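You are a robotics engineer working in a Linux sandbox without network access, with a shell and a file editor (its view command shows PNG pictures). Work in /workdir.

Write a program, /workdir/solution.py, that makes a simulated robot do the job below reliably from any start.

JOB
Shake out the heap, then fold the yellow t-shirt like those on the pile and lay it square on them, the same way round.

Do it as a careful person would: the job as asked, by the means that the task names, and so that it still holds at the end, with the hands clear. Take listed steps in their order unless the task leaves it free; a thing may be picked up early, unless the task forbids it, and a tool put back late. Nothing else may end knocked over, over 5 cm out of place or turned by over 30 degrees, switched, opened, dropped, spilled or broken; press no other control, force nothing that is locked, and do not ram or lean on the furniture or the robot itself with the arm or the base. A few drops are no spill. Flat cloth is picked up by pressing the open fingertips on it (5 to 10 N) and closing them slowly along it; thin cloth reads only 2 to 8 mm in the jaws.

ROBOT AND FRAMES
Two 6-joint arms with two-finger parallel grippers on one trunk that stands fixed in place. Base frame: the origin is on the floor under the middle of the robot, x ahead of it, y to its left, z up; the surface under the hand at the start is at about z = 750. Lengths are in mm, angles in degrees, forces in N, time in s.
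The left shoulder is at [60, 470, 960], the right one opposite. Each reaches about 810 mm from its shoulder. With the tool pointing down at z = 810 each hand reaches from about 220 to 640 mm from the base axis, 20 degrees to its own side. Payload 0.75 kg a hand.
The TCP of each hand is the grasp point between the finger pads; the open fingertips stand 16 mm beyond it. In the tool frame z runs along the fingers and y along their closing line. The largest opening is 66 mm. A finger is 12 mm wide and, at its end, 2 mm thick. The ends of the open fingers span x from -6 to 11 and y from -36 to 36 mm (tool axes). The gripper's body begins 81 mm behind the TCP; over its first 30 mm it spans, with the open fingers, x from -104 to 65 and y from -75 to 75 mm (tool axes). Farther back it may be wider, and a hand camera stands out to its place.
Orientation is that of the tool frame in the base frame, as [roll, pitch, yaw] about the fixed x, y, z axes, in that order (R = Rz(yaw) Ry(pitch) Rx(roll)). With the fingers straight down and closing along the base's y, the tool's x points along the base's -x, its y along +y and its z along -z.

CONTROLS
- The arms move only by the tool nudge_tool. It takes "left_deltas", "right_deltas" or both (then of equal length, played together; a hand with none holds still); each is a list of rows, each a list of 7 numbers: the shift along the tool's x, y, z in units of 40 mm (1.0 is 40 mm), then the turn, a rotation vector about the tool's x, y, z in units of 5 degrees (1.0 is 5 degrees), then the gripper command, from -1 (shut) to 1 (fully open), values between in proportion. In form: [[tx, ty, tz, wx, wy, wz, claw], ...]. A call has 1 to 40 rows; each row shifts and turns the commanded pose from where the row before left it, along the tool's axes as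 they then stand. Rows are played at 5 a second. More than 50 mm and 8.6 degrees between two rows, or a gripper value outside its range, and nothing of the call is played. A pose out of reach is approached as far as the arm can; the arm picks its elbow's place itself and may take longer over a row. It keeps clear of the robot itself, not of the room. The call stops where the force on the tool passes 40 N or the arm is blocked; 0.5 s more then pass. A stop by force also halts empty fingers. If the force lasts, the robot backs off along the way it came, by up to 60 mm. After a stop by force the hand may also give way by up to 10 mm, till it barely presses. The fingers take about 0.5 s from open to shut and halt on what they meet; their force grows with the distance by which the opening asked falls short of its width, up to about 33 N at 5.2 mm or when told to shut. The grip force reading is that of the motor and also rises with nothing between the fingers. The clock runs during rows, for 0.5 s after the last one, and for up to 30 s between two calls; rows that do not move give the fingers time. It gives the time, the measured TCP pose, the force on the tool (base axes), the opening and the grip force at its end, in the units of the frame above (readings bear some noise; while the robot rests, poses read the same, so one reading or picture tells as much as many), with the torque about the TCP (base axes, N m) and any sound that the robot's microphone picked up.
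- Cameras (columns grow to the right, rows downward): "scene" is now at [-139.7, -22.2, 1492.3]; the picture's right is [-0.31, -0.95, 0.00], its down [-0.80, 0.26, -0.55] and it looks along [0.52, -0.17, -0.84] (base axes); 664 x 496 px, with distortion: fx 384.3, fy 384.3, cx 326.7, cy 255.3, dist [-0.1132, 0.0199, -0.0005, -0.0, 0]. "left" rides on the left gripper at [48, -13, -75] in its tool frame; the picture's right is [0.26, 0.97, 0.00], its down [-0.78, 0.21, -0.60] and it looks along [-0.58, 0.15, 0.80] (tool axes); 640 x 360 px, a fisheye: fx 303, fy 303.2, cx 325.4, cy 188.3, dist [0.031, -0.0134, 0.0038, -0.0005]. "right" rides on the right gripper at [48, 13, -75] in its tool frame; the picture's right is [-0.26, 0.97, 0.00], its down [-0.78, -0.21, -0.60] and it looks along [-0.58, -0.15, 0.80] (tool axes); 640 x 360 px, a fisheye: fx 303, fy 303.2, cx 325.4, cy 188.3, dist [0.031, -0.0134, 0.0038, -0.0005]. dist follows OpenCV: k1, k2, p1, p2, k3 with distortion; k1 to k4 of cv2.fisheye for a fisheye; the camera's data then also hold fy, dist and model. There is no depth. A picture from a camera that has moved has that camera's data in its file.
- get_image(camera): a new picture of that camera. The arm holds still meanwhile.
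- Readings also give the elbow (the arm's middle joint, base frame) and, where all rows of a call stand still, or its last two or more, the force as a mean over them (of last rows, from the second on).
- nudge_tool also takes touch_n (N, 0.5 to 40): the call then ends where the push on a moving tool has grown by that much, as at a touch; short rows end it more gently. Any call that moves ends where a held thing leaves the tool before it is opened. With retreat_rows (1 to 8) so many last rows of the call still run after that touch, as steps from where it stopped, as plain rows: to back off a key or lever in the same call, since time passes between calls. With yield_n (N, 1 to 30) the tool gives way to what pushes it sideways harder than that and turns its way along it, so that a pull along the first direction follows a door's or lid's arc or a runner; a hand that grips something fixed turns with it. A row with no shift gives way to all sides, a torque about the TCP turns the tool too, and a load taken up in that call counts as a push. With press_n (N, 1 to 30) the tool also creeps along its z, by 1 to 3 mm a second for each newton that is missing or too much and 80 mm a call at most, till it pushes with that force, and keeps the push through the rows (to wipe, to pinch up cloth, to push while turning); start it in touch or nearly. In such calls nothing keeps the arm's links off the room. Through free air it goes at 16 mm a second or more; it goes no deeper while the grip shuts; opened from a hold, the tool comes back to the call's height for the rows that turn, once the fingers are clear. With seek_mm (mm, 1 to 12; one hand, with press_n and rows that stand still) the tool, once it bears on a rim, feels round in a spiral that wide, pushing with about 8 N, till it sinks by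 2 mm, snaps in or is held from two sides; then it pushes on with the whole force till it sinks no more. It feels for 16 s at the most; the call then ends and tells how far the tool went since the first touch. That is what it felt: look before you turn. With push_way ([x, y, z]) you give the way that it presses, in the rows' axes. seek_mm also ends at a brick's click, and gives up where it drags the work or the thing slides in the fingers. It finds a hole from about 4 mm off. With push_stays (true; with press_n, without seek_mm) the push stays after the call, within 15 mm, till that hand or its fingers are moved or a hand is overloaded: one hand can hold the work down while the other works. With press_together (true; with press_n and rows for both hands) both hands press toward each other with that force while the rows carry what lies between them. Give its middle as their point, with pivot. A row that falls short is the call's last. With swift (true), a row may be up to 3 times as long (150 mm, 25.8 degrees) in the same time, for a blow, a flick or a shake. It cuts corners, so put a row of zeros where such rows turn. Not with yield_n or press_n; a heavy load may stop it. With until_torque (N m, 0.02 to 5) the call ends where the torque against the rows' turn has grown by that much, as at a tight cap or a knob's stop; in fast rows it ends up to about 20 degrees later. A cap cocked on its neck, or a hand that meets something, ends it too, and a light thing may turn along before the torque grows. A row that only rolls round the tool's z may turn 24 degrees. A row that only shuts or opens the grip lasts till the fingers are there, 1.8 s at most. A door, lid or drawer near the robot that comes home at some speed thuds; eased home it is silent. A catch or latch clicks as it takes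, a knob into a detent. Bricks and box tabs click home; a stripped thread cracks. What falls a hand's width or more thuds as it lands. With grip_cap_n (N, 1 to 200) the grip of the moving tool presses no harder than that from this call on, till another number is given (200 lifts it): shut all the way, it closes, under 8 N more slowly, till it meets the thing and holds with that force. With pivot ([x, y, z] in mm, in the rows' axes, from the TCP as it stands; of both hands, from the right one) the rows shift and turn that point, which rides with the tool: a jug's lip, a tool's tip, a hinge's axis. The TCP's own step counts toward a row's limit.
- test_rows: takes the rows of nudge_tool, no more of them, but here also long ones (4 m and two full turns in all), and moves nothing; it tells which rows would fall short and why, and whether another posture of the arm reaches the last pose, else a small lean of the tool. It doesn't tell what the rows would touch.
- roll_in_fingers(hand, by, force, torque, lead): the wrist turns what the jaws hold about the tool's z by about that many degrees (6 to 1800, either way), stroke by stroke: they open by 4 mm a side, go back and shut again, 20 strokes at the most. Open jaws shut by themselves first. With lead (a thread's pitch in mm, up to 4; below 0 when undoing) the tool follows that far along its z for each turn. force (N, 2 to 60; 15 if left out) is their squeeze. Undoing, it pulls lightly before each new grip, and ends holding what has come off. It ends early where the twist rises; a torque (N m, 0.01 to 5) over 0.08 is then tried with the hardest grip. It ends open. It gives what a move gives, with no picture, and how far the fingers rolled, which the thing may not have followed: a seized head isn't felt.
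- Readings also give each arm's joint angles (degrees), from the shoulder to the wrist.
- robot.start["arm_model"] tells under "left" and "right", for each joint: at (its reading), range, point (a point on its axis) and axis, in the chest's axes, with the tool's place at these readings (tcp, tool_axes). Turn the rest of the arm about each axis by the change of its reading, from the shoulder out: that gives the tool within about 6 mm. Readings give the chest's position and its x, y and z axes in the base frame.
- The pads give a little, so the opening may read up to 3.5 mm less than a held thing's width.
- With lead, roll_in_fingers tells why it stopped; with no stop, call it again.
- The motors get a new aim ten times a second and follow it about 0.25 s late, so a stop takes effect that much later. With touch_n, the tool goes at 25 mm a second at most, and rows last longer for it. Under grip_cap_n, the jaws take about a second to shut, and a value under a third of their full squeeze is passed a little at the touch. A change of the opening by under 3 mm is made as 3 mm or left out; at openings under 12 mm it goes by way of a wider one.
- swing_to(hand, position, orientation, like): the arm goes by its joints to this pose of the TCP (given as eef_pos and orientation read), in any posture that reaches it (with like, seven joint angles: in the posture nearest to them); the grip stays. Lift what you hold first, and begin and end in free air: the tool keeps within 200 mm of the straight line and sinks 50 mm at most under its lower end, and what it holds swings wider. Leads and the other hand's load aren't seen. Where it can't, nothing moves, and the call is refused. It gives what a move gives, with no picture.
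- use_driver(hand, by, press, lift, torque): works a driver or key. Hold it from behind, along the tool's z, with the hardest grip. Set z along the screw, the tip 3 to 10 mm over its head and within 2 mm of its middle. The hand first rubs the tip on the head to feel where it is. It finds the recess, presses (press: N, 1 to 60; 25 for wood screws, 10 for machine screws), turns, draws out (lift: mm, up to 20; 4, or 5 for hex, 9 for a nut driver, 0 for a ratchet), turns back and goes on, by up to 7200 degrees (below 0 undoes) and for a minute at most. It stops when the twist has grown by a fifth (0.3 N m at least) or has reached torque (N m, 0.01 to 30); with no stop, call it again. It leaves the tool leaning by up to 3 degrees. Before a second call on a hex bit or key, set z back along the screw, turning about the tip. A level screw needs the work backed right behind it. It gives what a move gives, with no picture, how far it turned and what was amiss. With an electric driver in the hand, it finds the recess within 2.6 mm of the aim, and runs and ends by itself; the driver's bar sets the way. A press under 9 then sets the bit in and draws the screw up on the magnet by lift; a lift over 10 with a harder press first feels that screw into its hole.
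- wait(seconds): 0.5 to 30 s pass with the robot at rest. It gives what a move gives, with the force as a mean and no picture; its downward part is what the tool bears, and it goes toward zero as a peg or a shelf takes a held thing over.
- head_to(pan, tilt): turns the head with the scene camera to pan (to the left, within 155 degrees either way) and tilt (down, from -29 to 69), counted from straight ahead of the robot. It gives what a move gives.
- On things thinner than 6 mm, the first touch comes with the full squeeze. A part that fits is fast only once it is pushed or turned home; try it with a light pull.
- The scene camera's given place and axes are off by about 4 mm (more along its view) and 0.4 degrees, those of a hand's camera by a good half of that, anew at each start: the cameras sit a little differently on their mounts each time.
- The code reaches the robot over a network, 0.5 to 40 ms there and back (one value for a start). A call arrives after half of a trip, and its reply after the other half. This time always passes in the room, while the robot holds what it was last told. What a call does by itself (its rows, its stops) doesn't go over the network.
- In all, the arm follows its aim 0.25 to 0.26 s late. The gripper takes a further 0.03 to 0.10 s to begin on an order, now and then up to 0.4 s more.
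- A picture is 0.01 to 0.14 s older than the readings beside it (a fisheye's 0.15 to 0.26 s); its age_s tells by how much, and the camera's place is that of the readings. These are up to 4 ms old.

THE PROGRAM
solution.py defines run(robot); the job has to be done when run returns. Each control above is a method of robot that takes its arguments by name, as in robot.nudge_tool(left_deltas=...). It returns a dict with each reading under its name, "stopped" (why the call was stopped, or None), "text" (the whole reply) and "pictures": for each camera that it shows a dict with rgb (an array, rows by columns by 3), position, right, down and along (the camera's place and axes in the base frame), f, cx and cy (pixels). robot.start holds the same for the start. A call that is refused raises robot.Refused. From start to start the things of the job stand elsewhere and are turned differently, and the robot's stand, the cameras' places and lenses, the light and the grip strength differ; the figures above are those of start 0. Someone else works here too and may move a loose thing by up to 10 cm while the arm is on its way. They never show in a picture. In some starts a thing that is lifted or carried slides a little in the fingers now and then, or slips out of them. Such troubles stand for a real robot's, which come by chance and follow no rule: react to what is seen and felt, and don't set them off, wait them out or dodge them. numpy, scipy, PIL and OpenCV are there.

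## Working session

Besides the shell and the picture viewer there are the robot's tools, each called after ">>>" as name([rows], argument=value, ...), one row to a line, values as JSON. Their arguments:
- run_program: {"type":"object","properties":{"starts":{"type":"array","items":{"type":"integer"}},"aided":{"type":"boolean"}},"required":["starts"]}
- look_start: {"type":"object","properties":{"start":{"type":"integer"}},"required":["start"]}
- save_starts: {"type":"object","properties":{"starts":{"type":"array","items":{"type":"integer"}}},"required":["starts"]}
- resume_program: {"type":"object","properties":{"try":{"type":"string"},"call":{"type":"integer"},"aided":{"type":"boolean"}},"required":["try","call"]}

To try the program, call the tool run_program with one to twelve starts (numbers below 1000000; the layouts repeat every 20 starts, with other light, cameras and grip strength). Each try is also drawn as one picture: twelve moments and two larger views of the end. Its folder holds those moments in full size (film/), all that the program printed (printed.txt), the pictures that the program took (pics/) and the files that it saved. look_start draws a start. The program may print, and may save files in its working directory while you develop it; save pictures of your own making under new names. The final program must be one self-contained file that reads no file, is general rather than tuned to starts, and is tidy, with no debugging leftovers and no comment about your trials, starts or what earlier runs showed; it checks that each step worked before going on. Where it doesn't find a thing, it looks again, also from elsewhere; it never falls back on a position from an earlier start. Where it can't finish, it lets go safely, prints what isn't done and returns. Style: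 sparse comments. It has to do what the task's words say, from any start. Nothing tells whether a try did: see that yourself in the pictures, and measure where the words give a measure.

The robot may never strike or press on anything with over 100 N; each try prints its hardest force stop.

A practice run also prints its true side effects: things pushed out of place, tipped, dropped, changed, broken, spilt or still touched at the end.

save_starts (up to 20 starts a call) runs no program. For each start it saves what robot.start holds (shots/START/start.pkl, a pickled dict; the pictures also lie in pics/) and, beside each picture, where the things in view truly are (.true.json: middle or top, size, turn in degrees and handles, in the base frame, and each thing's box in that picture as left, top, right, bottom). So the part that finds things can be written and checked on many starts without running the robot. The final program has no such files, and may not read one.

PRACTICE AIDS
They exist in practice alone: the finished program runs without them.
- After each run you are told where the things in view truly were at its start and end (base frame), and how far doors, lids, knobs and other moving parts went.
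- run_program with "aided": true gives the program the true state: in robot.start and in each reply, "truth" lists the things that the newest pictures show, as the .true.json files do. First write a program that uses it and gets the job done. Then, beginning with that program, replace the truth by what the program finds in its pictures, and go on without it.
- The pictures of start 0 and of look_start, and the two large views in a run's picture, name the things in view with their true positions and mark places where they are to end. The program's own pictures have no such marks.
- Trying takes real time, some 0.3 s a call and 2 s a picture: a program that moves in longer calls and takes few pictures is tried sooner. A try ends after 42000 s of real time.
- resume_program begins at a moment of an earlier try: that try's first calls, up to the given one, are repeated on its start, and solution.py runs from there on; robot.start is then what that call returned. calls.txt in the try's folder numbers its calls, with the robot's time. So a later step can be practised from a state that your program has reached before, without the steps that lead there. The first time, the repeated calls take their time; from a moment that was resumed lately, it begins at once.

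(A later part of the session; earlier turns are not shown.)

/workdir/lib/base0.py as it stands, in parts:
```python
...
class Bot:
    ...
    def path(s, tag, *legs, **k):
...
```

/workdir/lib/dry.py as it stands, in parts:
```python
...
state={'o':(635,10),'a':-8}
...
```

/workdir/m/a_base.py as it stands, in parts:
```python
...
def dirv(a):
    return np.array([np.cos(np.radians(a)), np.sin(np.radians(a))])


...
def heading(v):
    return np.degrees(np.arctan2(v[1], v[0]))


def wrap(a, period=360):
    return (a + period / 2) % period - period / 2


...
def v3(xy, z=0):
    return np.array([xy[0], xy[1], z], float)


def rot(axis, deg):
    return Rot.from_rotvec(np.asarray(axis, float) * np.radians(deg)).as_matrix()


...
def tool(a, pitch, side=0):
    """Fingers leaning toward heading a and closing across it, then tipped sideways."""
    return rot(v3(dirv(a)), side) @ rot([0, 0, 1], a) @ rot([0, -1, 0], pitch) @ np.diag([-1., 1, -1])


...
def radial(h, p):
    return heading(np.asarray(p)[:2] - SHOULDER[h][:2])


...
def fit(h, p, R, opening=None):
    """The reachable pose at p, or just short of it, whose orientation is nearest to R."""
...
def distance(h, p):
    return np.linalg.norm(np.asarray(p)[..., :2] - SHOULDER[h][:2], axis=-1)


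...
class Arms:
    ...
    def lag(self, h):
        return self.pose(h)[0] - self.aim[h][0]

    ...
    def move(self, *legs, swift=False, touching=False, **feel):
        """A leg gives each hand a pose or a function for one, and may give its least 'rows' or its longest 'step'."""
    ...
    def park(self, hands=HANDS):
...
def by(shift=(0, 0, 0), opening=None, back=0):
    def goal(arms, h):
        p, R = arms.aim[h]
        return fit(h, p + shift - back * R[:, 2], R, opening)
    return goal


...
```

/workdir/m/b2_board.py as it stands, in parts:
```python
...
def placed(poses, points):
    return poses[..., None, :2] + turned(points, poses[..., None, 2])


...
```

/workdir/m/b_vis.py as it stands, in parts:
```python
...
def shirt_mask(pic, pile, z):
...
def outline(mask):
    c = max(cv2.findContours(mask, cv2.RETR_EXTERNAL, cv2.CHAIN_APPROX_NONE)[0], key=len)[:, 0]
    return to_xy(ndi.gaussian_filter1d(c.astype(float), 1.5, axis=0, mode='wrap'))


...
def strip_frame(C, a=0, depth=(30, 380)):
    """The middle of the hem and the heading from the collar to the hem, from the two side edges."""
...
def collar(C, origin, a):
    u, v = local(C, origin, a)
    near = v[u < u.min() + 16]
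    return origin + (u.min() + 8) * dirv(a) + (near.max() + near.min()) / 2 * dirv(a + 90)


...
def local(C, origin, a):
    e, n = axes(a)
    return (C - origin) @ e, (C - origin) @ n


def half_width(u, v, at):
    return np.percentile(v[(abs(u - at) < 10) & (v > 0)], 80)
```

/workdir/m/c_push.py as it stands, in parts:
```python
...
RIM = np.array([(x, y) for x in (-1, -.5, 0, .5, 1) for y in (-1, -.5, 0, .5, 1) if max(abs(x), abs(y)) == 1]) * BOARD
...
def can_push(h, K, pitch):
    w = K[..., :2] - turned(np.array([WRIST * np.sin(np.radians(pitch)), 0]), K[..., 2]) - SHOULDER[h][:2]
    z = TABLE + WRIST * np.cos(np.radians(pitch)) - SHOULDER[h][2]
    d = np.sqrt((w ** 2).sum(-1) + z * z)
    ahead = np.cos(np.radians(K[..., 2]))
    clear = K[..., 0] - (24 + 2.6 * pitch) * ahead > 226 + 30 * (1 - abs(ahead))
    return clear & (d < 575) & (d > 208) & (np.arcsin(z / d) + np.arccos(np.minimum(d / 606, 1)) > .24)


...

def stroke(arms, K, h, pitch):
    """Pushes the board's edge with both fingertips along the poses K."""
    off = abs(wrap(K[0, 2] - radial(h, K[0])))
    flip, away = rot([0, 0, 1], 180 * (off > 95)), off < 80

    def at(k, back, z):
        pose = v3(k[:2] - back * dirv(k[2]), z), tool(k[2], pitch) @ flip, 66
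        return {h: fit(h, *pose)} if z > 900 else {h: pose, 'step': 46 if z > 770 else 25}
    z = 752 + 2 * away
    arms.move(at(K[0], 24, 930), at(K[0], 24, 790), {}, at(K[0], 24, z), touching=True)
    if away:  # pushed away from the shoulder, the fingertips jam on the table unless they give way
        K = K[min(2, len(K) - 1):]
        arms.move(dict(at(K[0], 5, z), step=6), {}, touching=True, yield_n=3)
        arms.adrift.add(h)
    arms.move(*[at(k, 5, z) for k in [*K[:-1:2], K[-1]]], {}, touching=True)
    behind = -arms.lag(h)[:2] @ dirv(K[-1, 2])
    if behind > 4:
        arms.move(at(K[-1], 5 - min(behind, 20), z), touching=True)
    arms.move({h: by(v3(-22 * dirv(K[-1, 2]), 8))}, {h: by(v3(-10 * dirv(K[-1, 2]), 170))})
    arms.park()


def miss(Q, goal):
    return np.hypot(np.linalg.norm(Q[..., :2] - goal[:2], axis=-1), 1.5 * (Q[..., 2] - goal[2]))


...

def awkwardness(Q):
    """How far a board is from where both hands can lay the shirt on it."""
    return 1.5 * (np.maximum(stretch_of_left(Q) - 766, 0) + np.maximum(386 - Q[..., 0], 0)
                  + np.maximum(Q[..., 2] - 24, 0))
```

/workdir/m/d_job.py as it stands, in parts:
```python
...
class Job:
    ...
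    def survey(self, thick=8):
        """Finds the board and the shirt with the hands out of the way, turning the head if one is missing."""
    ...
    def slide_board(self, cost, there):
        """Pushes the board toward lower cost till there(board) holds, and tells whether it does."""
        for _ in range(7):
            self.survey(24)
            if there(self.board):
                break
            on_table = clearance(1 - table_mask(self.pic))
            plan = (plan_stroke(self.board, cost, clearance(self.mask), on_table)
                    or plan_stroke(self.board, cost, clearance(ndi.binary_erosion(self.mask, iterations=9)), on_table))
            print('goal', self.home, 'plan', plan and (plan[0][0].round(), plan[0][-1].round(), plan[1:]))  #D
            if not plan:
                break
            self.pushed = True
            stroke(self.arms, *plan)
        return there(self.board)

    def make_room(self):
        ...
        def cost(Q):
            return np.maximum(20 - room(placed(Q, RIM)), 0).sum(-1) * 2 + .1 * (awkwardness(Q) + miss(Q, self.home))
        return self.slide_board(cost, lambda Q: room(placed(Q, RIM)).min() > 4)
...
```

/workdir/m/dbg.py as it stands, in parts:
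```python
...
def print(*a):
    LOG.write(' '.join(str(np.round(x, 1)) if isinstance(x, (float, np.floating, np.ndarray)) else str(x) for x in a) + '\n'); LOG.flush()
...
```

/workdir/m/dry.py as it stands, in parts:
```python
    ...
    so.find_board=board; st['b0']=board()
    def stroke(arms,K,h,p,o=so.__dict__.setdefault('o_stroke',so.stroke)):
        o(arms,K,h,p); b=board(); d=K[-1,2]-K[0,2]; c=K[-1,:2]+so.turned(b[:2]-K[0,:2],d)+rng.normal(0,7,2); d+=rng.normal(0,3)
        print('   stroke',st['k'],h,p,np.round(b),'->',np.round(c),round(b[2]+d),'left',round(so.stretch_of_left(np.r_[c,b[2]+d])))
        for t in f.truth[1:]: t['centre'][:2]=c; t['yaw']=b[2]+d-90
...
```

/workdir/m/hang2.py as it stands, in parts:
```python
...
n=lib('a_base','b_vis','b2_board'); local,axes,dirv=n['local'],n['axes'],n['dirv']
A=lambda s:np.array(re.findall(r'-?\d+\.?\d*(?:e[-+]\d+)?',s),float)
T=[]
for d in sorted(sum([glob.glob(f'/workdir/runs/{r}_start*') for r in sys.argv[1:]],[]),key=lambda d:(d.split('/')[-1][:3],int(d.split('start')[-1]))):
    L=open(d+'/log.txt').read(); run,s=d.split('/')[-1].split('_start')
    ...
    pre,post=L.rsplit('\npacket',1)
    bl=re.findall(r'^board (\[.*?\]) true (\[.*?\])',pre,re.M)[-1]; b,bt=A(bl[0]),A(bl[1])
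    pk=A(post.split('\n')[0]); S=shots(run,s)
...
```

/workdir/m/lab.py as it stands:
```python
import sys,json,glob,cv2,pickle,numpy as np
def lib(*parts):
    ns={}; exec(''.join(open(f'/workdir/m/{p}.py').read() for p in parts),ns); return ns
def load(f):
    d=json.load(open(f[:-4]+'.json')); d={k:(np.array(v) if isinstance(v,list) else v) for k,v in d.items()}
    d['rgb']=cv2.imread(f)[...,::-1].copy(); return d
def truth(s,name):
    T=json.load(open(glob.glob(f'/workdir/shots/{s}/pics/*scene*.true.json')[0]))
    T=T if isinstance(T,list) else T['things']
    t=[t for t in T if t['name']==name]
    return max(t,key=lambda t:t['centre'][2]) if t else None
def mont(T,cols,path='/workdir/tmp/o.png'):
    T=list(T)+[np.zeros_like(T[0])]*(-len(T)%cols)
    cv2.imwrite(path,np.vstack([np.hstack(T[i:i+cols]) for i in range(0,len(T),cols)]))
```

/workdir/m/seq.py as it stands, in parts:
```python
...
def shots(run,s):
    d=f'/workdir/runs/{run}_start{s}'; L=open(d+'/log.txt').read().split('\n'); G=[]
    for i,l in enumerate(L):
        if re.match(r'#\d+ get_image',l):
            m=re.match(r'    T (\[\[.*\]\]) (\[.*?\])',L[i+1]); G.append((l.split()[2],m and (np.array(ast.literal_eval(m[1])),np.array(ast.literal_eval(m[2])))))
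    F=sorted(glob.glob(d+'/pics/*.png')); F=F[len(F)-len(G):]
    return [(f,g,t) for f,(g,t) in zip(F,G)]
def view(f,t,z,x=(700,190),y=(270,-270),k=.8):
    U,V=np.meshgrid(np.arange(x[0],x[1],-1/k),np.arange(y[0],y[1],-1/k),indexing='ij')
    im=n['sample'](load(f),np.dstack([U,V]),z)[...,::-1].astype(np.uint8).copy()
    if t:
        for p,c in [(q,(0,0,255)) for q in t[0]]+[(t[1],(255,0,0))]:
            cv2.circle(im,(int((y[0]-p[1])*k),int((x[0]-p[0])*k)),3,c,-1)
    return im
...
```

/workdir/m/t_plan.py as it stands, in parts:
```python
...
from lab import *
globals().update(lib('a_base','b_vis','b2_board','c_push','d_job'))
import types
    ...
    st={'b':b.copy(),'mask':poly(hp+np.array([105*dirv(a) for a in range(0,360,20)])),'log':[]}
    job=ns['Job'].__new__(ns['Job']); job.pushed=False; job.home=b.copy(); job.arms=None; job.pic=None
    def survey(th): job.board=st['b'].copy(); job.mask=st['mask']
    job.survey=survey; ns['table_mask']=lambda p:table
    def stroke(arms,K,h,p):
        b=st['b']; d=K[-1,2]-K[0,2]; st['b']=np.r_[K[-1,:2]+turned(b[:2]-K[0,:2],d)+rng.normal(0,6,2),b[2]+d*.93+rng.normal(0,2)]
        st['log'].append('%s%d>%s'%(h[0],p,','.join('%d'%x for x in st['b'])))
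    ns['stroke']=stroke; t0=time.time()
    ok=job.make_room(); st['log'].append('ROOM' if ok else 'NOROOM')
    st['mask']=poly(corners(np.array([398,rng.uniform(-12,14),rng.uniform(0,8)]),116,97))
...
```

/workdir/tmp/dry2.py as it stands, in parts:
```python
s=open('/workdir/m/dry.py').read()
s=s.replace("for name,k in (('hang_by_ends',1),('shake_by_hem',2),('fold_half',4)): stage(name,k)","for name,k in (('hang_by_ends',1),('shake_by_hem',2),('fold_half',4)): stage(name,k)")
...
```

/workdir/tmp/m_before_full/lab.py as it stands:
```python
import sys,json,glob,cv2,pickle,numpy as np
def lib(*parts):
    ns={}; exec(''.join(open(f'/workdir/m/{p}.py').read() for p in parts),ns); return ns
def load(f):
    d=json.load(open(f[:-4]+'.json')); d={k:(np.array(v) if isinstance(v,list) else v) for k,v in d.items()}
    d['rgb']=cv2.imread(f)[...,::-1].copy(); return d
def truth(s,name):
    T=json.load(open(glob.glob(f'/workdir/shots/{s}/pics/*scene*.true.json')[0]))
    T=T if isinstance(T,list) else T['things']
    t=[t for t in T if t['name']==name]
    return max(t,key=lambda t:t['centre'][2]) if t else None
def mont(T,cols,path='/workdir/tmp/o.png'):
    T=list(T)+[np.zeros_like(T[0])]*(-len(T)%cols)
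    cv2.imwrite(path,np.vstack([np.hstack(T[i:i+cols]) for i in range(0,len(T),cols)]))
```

View /workdir/tmp/o.png

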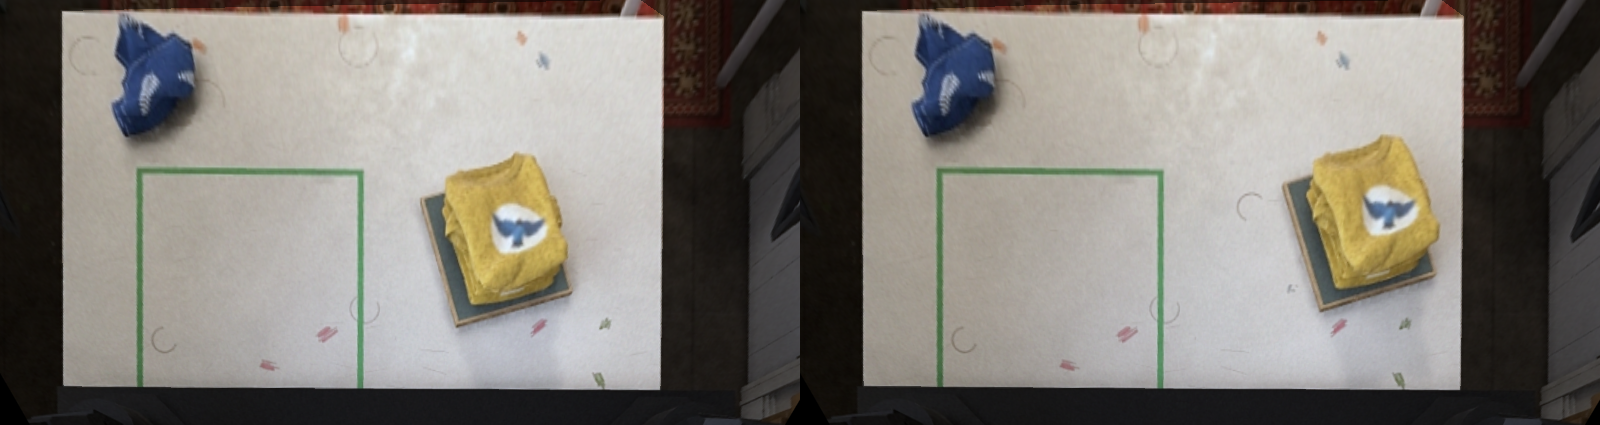

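```bash
cd /workdir && python3 - <<'E'
p='/workdir/m/c_push.py'; s=open(p).read()
a=s.index("def stroke(arms"); b=s.index("def miss(")
s=s[:a]+'''def stroke(arms, K, h, pitch, extra=0):
    """Pushes the board's edge with both fingertips along the poses K."""
    off = abs(wrap(K[0, 2] - radial(h, K[0])))
    flip, way = rot([0, 0, 1], 180 * (off > 95)), dirv(K[-1, 2])

    def at(k, back, z):
        pose = v3(k[:2] - back * dirv(k[2]), z), tool(k[2], pitch) @ flip, 66
        return {h: fit(h, *pose)} if z > 900 else {h: pose, 'step': 46 if z > 770 else 25}
    z, ahead, jam = 753, [*K[:-1:2], K[-1]], {'touch_n': 20} if off < 60 else {}
    arms.move(at(K[0], 24, 930), at(K[0], 24, 790), {}, at(K[0], 24, z), touching=True)
    if arms.lag(h)[2] > 10:
        ahead = []
    for _ in range(4 if ahead else 0):
        arms.move(*[at(k, 3, z) for k in ahead], {}, touching=True, **jam)
        if not arms.state['stopped']:
            behind = np.clip(-arms.lag(h)[:2] @ way, 0, 20) + extra
            if behind > 4:
                arms.move(at(K[-1], 3 - behind, z), touching=True, **jam)
            break
        # Pushed away from the shoulder, the fingertips dive and jam on the table.
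        p = arms.pose(h)[0]
        z, ahead = max(z + 3, p[2] + 6), [k for k in ahead[:-1] if (k[:2] - p[:2]) @ way > 8] + ahead[-1:]
        if z > 763:
            break
        arms.move(at([*p[:2], ahead[0][2]], 0, z), touching=True)
    arms.move({h: by(v3(-22 * way, 8))}, {h: by(v3(-10 * way, 170))})
    arms.park()


'''+s[b:]
s=s.replace("* ahead > 226 + 30 * (1 - abs(ahead))","* ahead > 236 + 20 * (1 - abs(ahead))").replace("(d < 575)","(d < 584)")
s=s.replace("np.maximum(386 - Q[..., 0], 0)\n                  + np.maximum(Q[..., 2] - 24, 0))","np.maximum(380 - Q[..., 0], 0)\n                  + np.maximum(Q[..., 2] - 24, 0)) + too_far(Q)")
s=s.replace("def awkwardness(Q):",'''def too_far(Q):
    """How far a board stands beyond where its far edge can be drawn back."""
    return .6 * np.maximum(Q[..., 0] - 465, 0)


def awkwardness(Q):''')
open(p,'w').write(s)
p='/workdir/m/d_job.py'; s=open(p).read()
s=s.replace('''        for _ in range(7):
            self.survey(24)
            if there(self.board):
                break
''','''        extra = 0
        for count in range(8):
            before = self.board
            self.survey(24)
            if there(self.board) or count == 7:
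                break
            extra = min(extra + 7, 14) if count and miss(self.board, before) < 6 else 0
''').replace("stroke(self.arms, *plan)","stroke(self.arms, *plan, extra)")
s=s.replace('''            return np.maximum(20 - room(placed(Q, RIM)), 0).sum(-1) * 2 + .1 * (awkwardness(Q) + miss(Q, self.home))''','''            in_the_way = np.maximum(20 - room(placed(Q, RIM)), 0).sum(-1)
            return 2 * in_the_way + .1 * (awkwardness(Q) + miss(Q, self.home)) + 2 * too_far(Q)''')
open(p,'w').write(s)
p='/workdir/m/t_plan.py'; s=open(p).read()
s=s.replace("def stroke(arms,K,h,p):","def stroke(arms,K,h,p,x):").replace("st['log'].append('%s%d>%s'%(h[0],p,","st['log'].append('%s%d%s>%s'%(h[0],p,'*' if abs(wrap(K[0,2]-radial(h,K[0])))<45 and distance(h,K[0])<290 else '',").replace("job.pushed=False;","job.pushed=False; job.board=None;")
open(p,'w').write(s)
p='/workdir/m/dry.py'; s=open(p).read()
s=s.replace("def stroke(arms,K,h,p,o=","def stroke(arms,K,h,p,x,o=")
open(p,'w').write(s)
E
nproc; for k in 0 1 2 3; do (python3 m/t_plan.py $k > tmp/plan$k.txt 2>&1 &) ; done; sleep 100; cat tmp/plan0.txt; grep -h -E '!!!|NOROOM|Error' tmp/plan[123].txt; grep -h '^18\|^16\|^6 ' tmp/plan[123].txt
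```

```text
2
0 [ 400. -417.   -9.] -634 ROOM r14>395,-247,11 DOCK 772 r14>398,-408,-8 HOME 8 0s
1 [ 457. -375.   25.] -632 ROOM r14>404,-254,14 DOCK 773 r14>449,-383,24 HOME 11 0s
2 [ 427. -331.  -31.] -536 r0>450,-346,-23 ROOM r0>401,-333,-10 r14>403,-352,-10 r14>395,-255,11 DOCK 778 r14>390,-376,-9 r14>410,-317,-21 r14>424,-326,-23 HOME 11 3s
3 [ 419. -434.   29.] -622 ROOM r14>396,-311,4 r14>388,-253,15 DOCK 762 r14>461,-412,25 r14>418,-442,28 HOME 8 2s
4 [ 455. -352.   25.] -578 ROOM r14>421,-278,29 DOCK 763 r14>449,-353,22 HOME 7 0s
5 [ 435. -306.   -3.] -534 r14>428,-325,2 ROOM r14>425,-249,18 DOCK 771 r14>424,-307,7 HOME 18 1s
6 [ 497. -311.  -27.] -516 r0>410,-276,-14 r14>394,-349,1 ROOM r14>385,-234,6 DOCK 769 r14>380,-281,0 r14>387,-234,-10 r0>524,-291,-31 r0>507,-322,-28 HOME 15 4s
7 [ 371. -382.   16.] -672 ROOM r0*>439,-356,30 r14>397,-239,14 DOCK 758 r14>411,-372,0 r14>376,-370,1 r14>380,-393,6 HOME 21 4s
8 [ 467. -337.   -3.] -634 ROOM r14>456,-243,21 DOCK 780 r0>477,-336,2 HOME 13 2s
9 [ 382. -352.   -4.] -574 ROOM r14>379,-240,5 DOCK 772 r14>376,-359,-2 HOME 9 0s
11 [ 423. -391.   10.] -574 ROOM r14>387,-262,16 DOCK 766 r14>425,-389,12 HOME 5 1s
12 [ 418. -234.   27.] -530 r14>460,-320,9 ROOM r14>442,-231,17 DOCK 770 r0>425,-239,14 HOME 20 1s
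13 [ 470. -339.   23.] -520 ROOM r14>450,-265,16 r0>398,-286,24 DOCK 769 r0*>424,-265,29 r14>455,-350,27 HOME 20 1s
14 [ 382. -438.   10.] -734 ROOM r14>379,-287,-8 r14>381,-236,8 DOCK 764 r14>414,-428,8 r14>390,-431,11 HOME 11 1s
15 [ 484. -300.   30.] -536 r0>449,-329,35 r0>403,-351,26 ROOM r0*>437,-335,30 r14>397,-256,24 DOCK 744 r14>428,-340,22 r14*>497,-308,30 HOME 15 1s
16 [ 493. -348.  -14.] -534 ROOM r0>390,-334,-4 r14>382,-238,5 DOCK 774 r14>397,-353,4 r0*>498,-365,-9 HOME 19 1s
17 [ 407. -327.    3.] -574 ROOM r14>410,-272,16 r0>399,-272,19 DOCK 774 r14>409,-336,12 HOME 16 1s
18 [ 503. -329.  -17.] -522 ROOM r0>422,-301,-18 r14>419,-354,-5 r14>406,-261,14 DOCK 781 r14>406,-313,7 r0>498,-327,-17 HOME 5 2s
19 [ 401. -466.   -1.] -742 ROOM r14>377,-229,8 DOCK 755 r14>393,-471,1 HOME 10 0s
2 [ 427. -331.  -31.] -536 r0>456,-347,-24 ROOM r0>378,-327,-5 r14>372,-239,7 DOCK 763 r14>378,-328,-2 r14>362,-302,-8 r14>360,-261,-11 r14>348,-317,-10 r14>362,-250,-14 r14>368,-224,-18 r0>453,-263,-30 !!! the pile is not back in its place 4s
6 [ 497. -311.  -27.] -516 r0>406,-265,-19 r14>387,-339,-1 ROOM r14>371,-230,6 DOCK 756 r14>402,-346,13 r14>386,-261,1 r14>382,-281,-1 r14>386,-256,-5 r0>497,-297,-28 HOME 14 5s
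16 [ 493. -348.  -14.] -534 ROOM r0>400,-347,-5 r14>386,-251,10 DOCK 773 r14>396,-337,3 r0*>507,-353,-12 HOME 15 2s
18 [ 503. -329.  -17.] -522 ROOM r0>425,-312,-17 r14>435,-255,-4 r0>374,-251,4 DOCK 782 r14>385,-355,7 r14>376,-292,-7 r14>375,-270,-8 r14>375,-262,-9 r0>470,-305,-28 r14>502,-328,-20 HOME 4 2s
6 [ 497. -311.  -27.] -516 r0>400,-267,-18 r14>382,-346,-3 ROOM r14>387,-252,7 DOCK 780 r14>385,-291,-2 r14>386,-270,-7 r0>495,-312,-29 HOME 4 2s
16 [ 493. -348.  -14.] -534 ROOM r0>395,-338,-2 r14>378,-245,7 DOCK 770 r14>406,-368,15 r0*>497,-367,-3 r14>497,-340,-7 HOME 12 2s
18 [ 503. -329.  -17.] -522 ROOM r0>411,-302,-20 r14>404,-337,-13 r14>395,-221,8 DOCK 758 r14>392,-284,-4 r0>514,-312,-18 HOME 20 1s
6 [ 497. -311.  -27.] -516 r0>412,-281,-19 r14>396,-348,-3 ROOM r14>389,-251,13 DOCK 767 r14>396,-293,5 r0>503,-302,-19 HOME 15 4s
16 [ 493. -348.  -14.] -534 ROOM r0>396,-330,-6 r14>382,-236,5 DOCK 771 r14>404,-355,13 r0*>493,-352,-1 HOME 19 1s
18 [ 503. -329.  -17.] -522 ROOM r0>452,-303,-20 r0>375,-288,-5 r14>379,-251,0 r14>377,-232,3 DOCK 770 r14>388,-346,15 r0*>401,-345,15 r0*>506,-320,1 r0>460,-323,-7 r14>513,-332,-15 HOME 11 2s
```

```bash
cd /workdir && sed -i 's/np.maximum(380 - Q/np.maximum(394 - Q/' m/c_push.py && (for k in 1 4; do python3 m/t_plan.py $k > tmp/plan$k.txt 2>&1; done &) ; cat > m/t_flat.py <<'E'
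import sys; sys.path.insert(0,'/workdir/m')
from seq import *
n=lib('a_base','b_vis','b2_board'); globals().update(n)
A=lambda s:np.array(re.findall(r'-?\d+\.?\d*(?:e[-+]\d+)?',s),float)
T=[]
for d in sorted(sum([glob.glob(f'/workdir/runs/{r}_start*') for r in sys.argv[1:]],[])):
    run,s=d.split('/')[-1].split('_start'); L=open(d+'/log.txt').read(); S=shots(run,s)
    k=[i for i,q in enumerate(S) if 'spread' in q[1] or 'make_room' in q[1]]; q=[S[i] for i in k if S[i][1].endswith('.s')][-1]
    b=A(re.findall(r'^board (\[.*?\])',L.split('fold')[0].split('carry')[0].split('measure')[0],re.M)[-1])
    pic=load(q[0]); m=shirt_mask(pic,b,754); C=outline(m); o,a=strip_frame(C,0,(30,180)); a2=heading(o-collar(C,o,a)); u,v=local(C,o,a2)
    W=[round(half_width(u,sg*v,t)) for t in(-20,-120,-215,-330,-385) for sg in(1,-1)]
    own,neck=q[2]; nk=local(neck[:2],o,a2)
    print(run,s,'area',round(m.sum()*.004),'o',o.round(),'a',round(a),round(a2),'len',round(u.min()),'hem',W[0]+W[1],'mid',W[2]+W[3],W[4]+W[5],W[6:],'true hem',round(np.linalg.norm(own[0]-own[1])),'true len',round(np.linalg.norm((own[0]+own[1])[:2]/2-neck[:2])),'shakes',L.count('shake_by_hem<spread<do dt')//3)
    im=view(q[0],q[2],754,k=.55); cv2.putText(im,run+' '+s,(4,14),0,.5,(255,0,0),2); T.append(im)
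mont(T,6)
E
python3 m/t_flat.py 031 032 034
```

```text
031 0 area 142 o [651.   2.] a -2 -3 len -433 hem 319 mid 322 323 [212, 236, 149, 135] true hem 307 true len 417 shakes 0
031 1 area 139 o [647.   9.] a 2 1 len -429 hem 308 mid 318 318 [192, 241, 144, 141] true hem 288 true len 408 shakes 0
031 11 area 138 o [645.   6.] a -1 -2 len -427 hem 314 mid 319 318 [184, 243, 120, 149] true hem 303 true len 417 shakes 0
031 13 area 138 o [653.  13.] a 4 2 len -431 hem 308 mid 316 319 [188, 239, 139, 156] true hem 298 true len 407 shakes 0
031 14 area 137 o [641.  27.] a 4 2 len -431 hem 292 mid 314 319 [196, 228, 138, 146] true hem 278 true len 418 shakes 0
031 15 area 144 o [648.   4.] a 0 -1 len -443 hem 314 mid 320 322 [190, 250, 162, 156] true hem 291 true len 421 shakes 0
031 19 area 139 o [656. -16.] a -5 -6 len -430 hem 283 mid 313 315 [184, 249, 159, 138] true hem 285 true len 411 shakes 0
031 3 area 142 o [657.   8.] a 0 -1 len -435 hem 311 mid 319 321 [192, 245, 160, 152] true hem 290 true len 419 shakes 0
031 4 area 139 o [643.   0.] a 1 0 len -430 hem 304 mid 312 316 [190, 241, 147, 145] true hem 284 true len 409 shakes 0
031 5 area 135 o [641.   1.] a 1 -1 len -428 hem 310 mid 314 317 [189, 219, 128, 131] true hem 302 true len 413 shakes 0
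031 7 area 140 o [639.  10.] a -1 -2 len -430 hem 316 mid 318 320 [197, 239, 141, 125] true hem 306 true len 421 shakes 0
031 9 area 139 o [643.  -1.] a -2 -3 len -437 hem 314 mid 315 316 [183, 233, 142, 153] true hem 306 true len 421 shakes 0
032 11 area 140 o [644.   9.] a 1 -1 len -433 hem 320 mid 319 318 [190, 243, 129, 145] true hem 312 true len 417 shakes 1
032 12 area 138 o [648.  13.] a 3 2 len -434 hem 307 mid 312 311 [191, 228, 142, 138] true hem 283 true len 416 shakes 1
032 13 area 135 o [660.  -2.] a 0 -1 len -435 hem 306 mid 314 314 [180, 208, 137, 141] true hem 287 true len 411 shakes 1
032 14 area 137 o [650. -12.] a -4 -5 len -434 hem 305 mid 317 318 [186, 237, 149, 112] true hem 299 true len 417 shakes 1
032 16 area 139 o [647.  10.] a 3 0 len -431 hem 310 mid 316 314 [191, 227, 146, 148] true hem 287 true len 413 shakes 1
032 17 area 137 o [648.  11.] a 0 -2 len -430 hem 312 mid 315 318 [181, 225, 137, 116] true hem 301 true len 419 shakes 1
032 18 area 142 o [658.   7.] a 0 -1 len -435 hem 311 mid 318 320 [187, 242, 151, 155] true hem 302 true len 412 shakes 1
032 2 area 139 o [650.   5.] a 1 -1 len -437 hem 318 mid 318 316 [190, 223, 149, 156] true hem 314 true len 422 shakes 1
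032 4 area 139 o [641.   5.] a 1 -1 len -430 hem 309 mid 317 320 [189, 242, 145, 149] true hem 296 true len 412 shakes 1
032 6 area 139 o [643.  16.] a -1 -3 len -431 hem 312 mid 320 320 [186, 243, 124, 119] true hem 304 true len 414 shakes 1
032 7 area 138 o [642.  13.] a 0 -1 len -433 hem 313 mid 318 318 [194, 221, 137, 156] true hem 301 true len 415 shakes 1
032 8 area 139 o [648.   6.] a 2 1 len -429 hem 303 mid 314 318 [200, 225, 149, 136] true hem 288 true len 409 shakes 1
034 11 area 140 o [646.  -1.] a -1 -3 len -436 hem 311 mid 317 318 [187, 242, 142, 150] true hem 296 true len 415 shakes 1
034 12 area 136 o [652.  11.] a 1 0 len -438 hem 300 mid 319 315 [180, 191, 158, 150] true hem 296 true len 417 shakes 1
034 13 area 139 o [655.   8.] a 1 -1 len -430 hem 314 mid 316 318 [189, 243, 137, 152] true hem 296 true len 407 shakes 1
034 14 area 129 o [648. -15.] a -5 -6 len -421 hem 272 mid 311 313 [175, 211, 135, 115] true hem 257 true len 402 shakes 1
034 16 area 139 o [647.   3.] a 0 -2 len -433 hem 308 mid 316 317 [191, 234, 143, 150] true hem 295 true len 410 shakes 1
034 17 area 135 o [647.   6.] a 2 0 len -429 hem 312 mid 316 316 [189, 211, 120, 120] true hem 296 true len 413 shakes 1
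034 18 area 140 o [662.   5.] a 0 -3 len -438 hem 315 mid 321 321 [183, 234, 146, 146] true hem 310 true len 414 shakes 1
034 2 area 139 o [644.  10.] a 2 1 len -429 hem 315 mid 316 314 [205, 233, 146, 149] true hem 308 true len 417 shakes 1
034 4 area 139 o [648. -11.] a -2 -2 len -430 hem 303 mid 314 319 [185, 242, 153, 147] true hem 290 true len 410 shakes 1
034 6 area 140 o [647.  22.] a 4 3 len -433 hem 311 mid 318 321 [191, 242, 143, 167] true hem 291 true len 411 shakes 1
034 7 area 138 o [639.  26.] a 2 0 len -426 hem 311 mid 316 318 [190, 240, 134, 147] true hem 298 true len 417 shakes 1
034 8 area 141 o [649.  -2.] a -2 -2 len -435 hem 308 mid 316 318 [190, 244, 151, 147] true hem 284 true len 415 shakes 1
```

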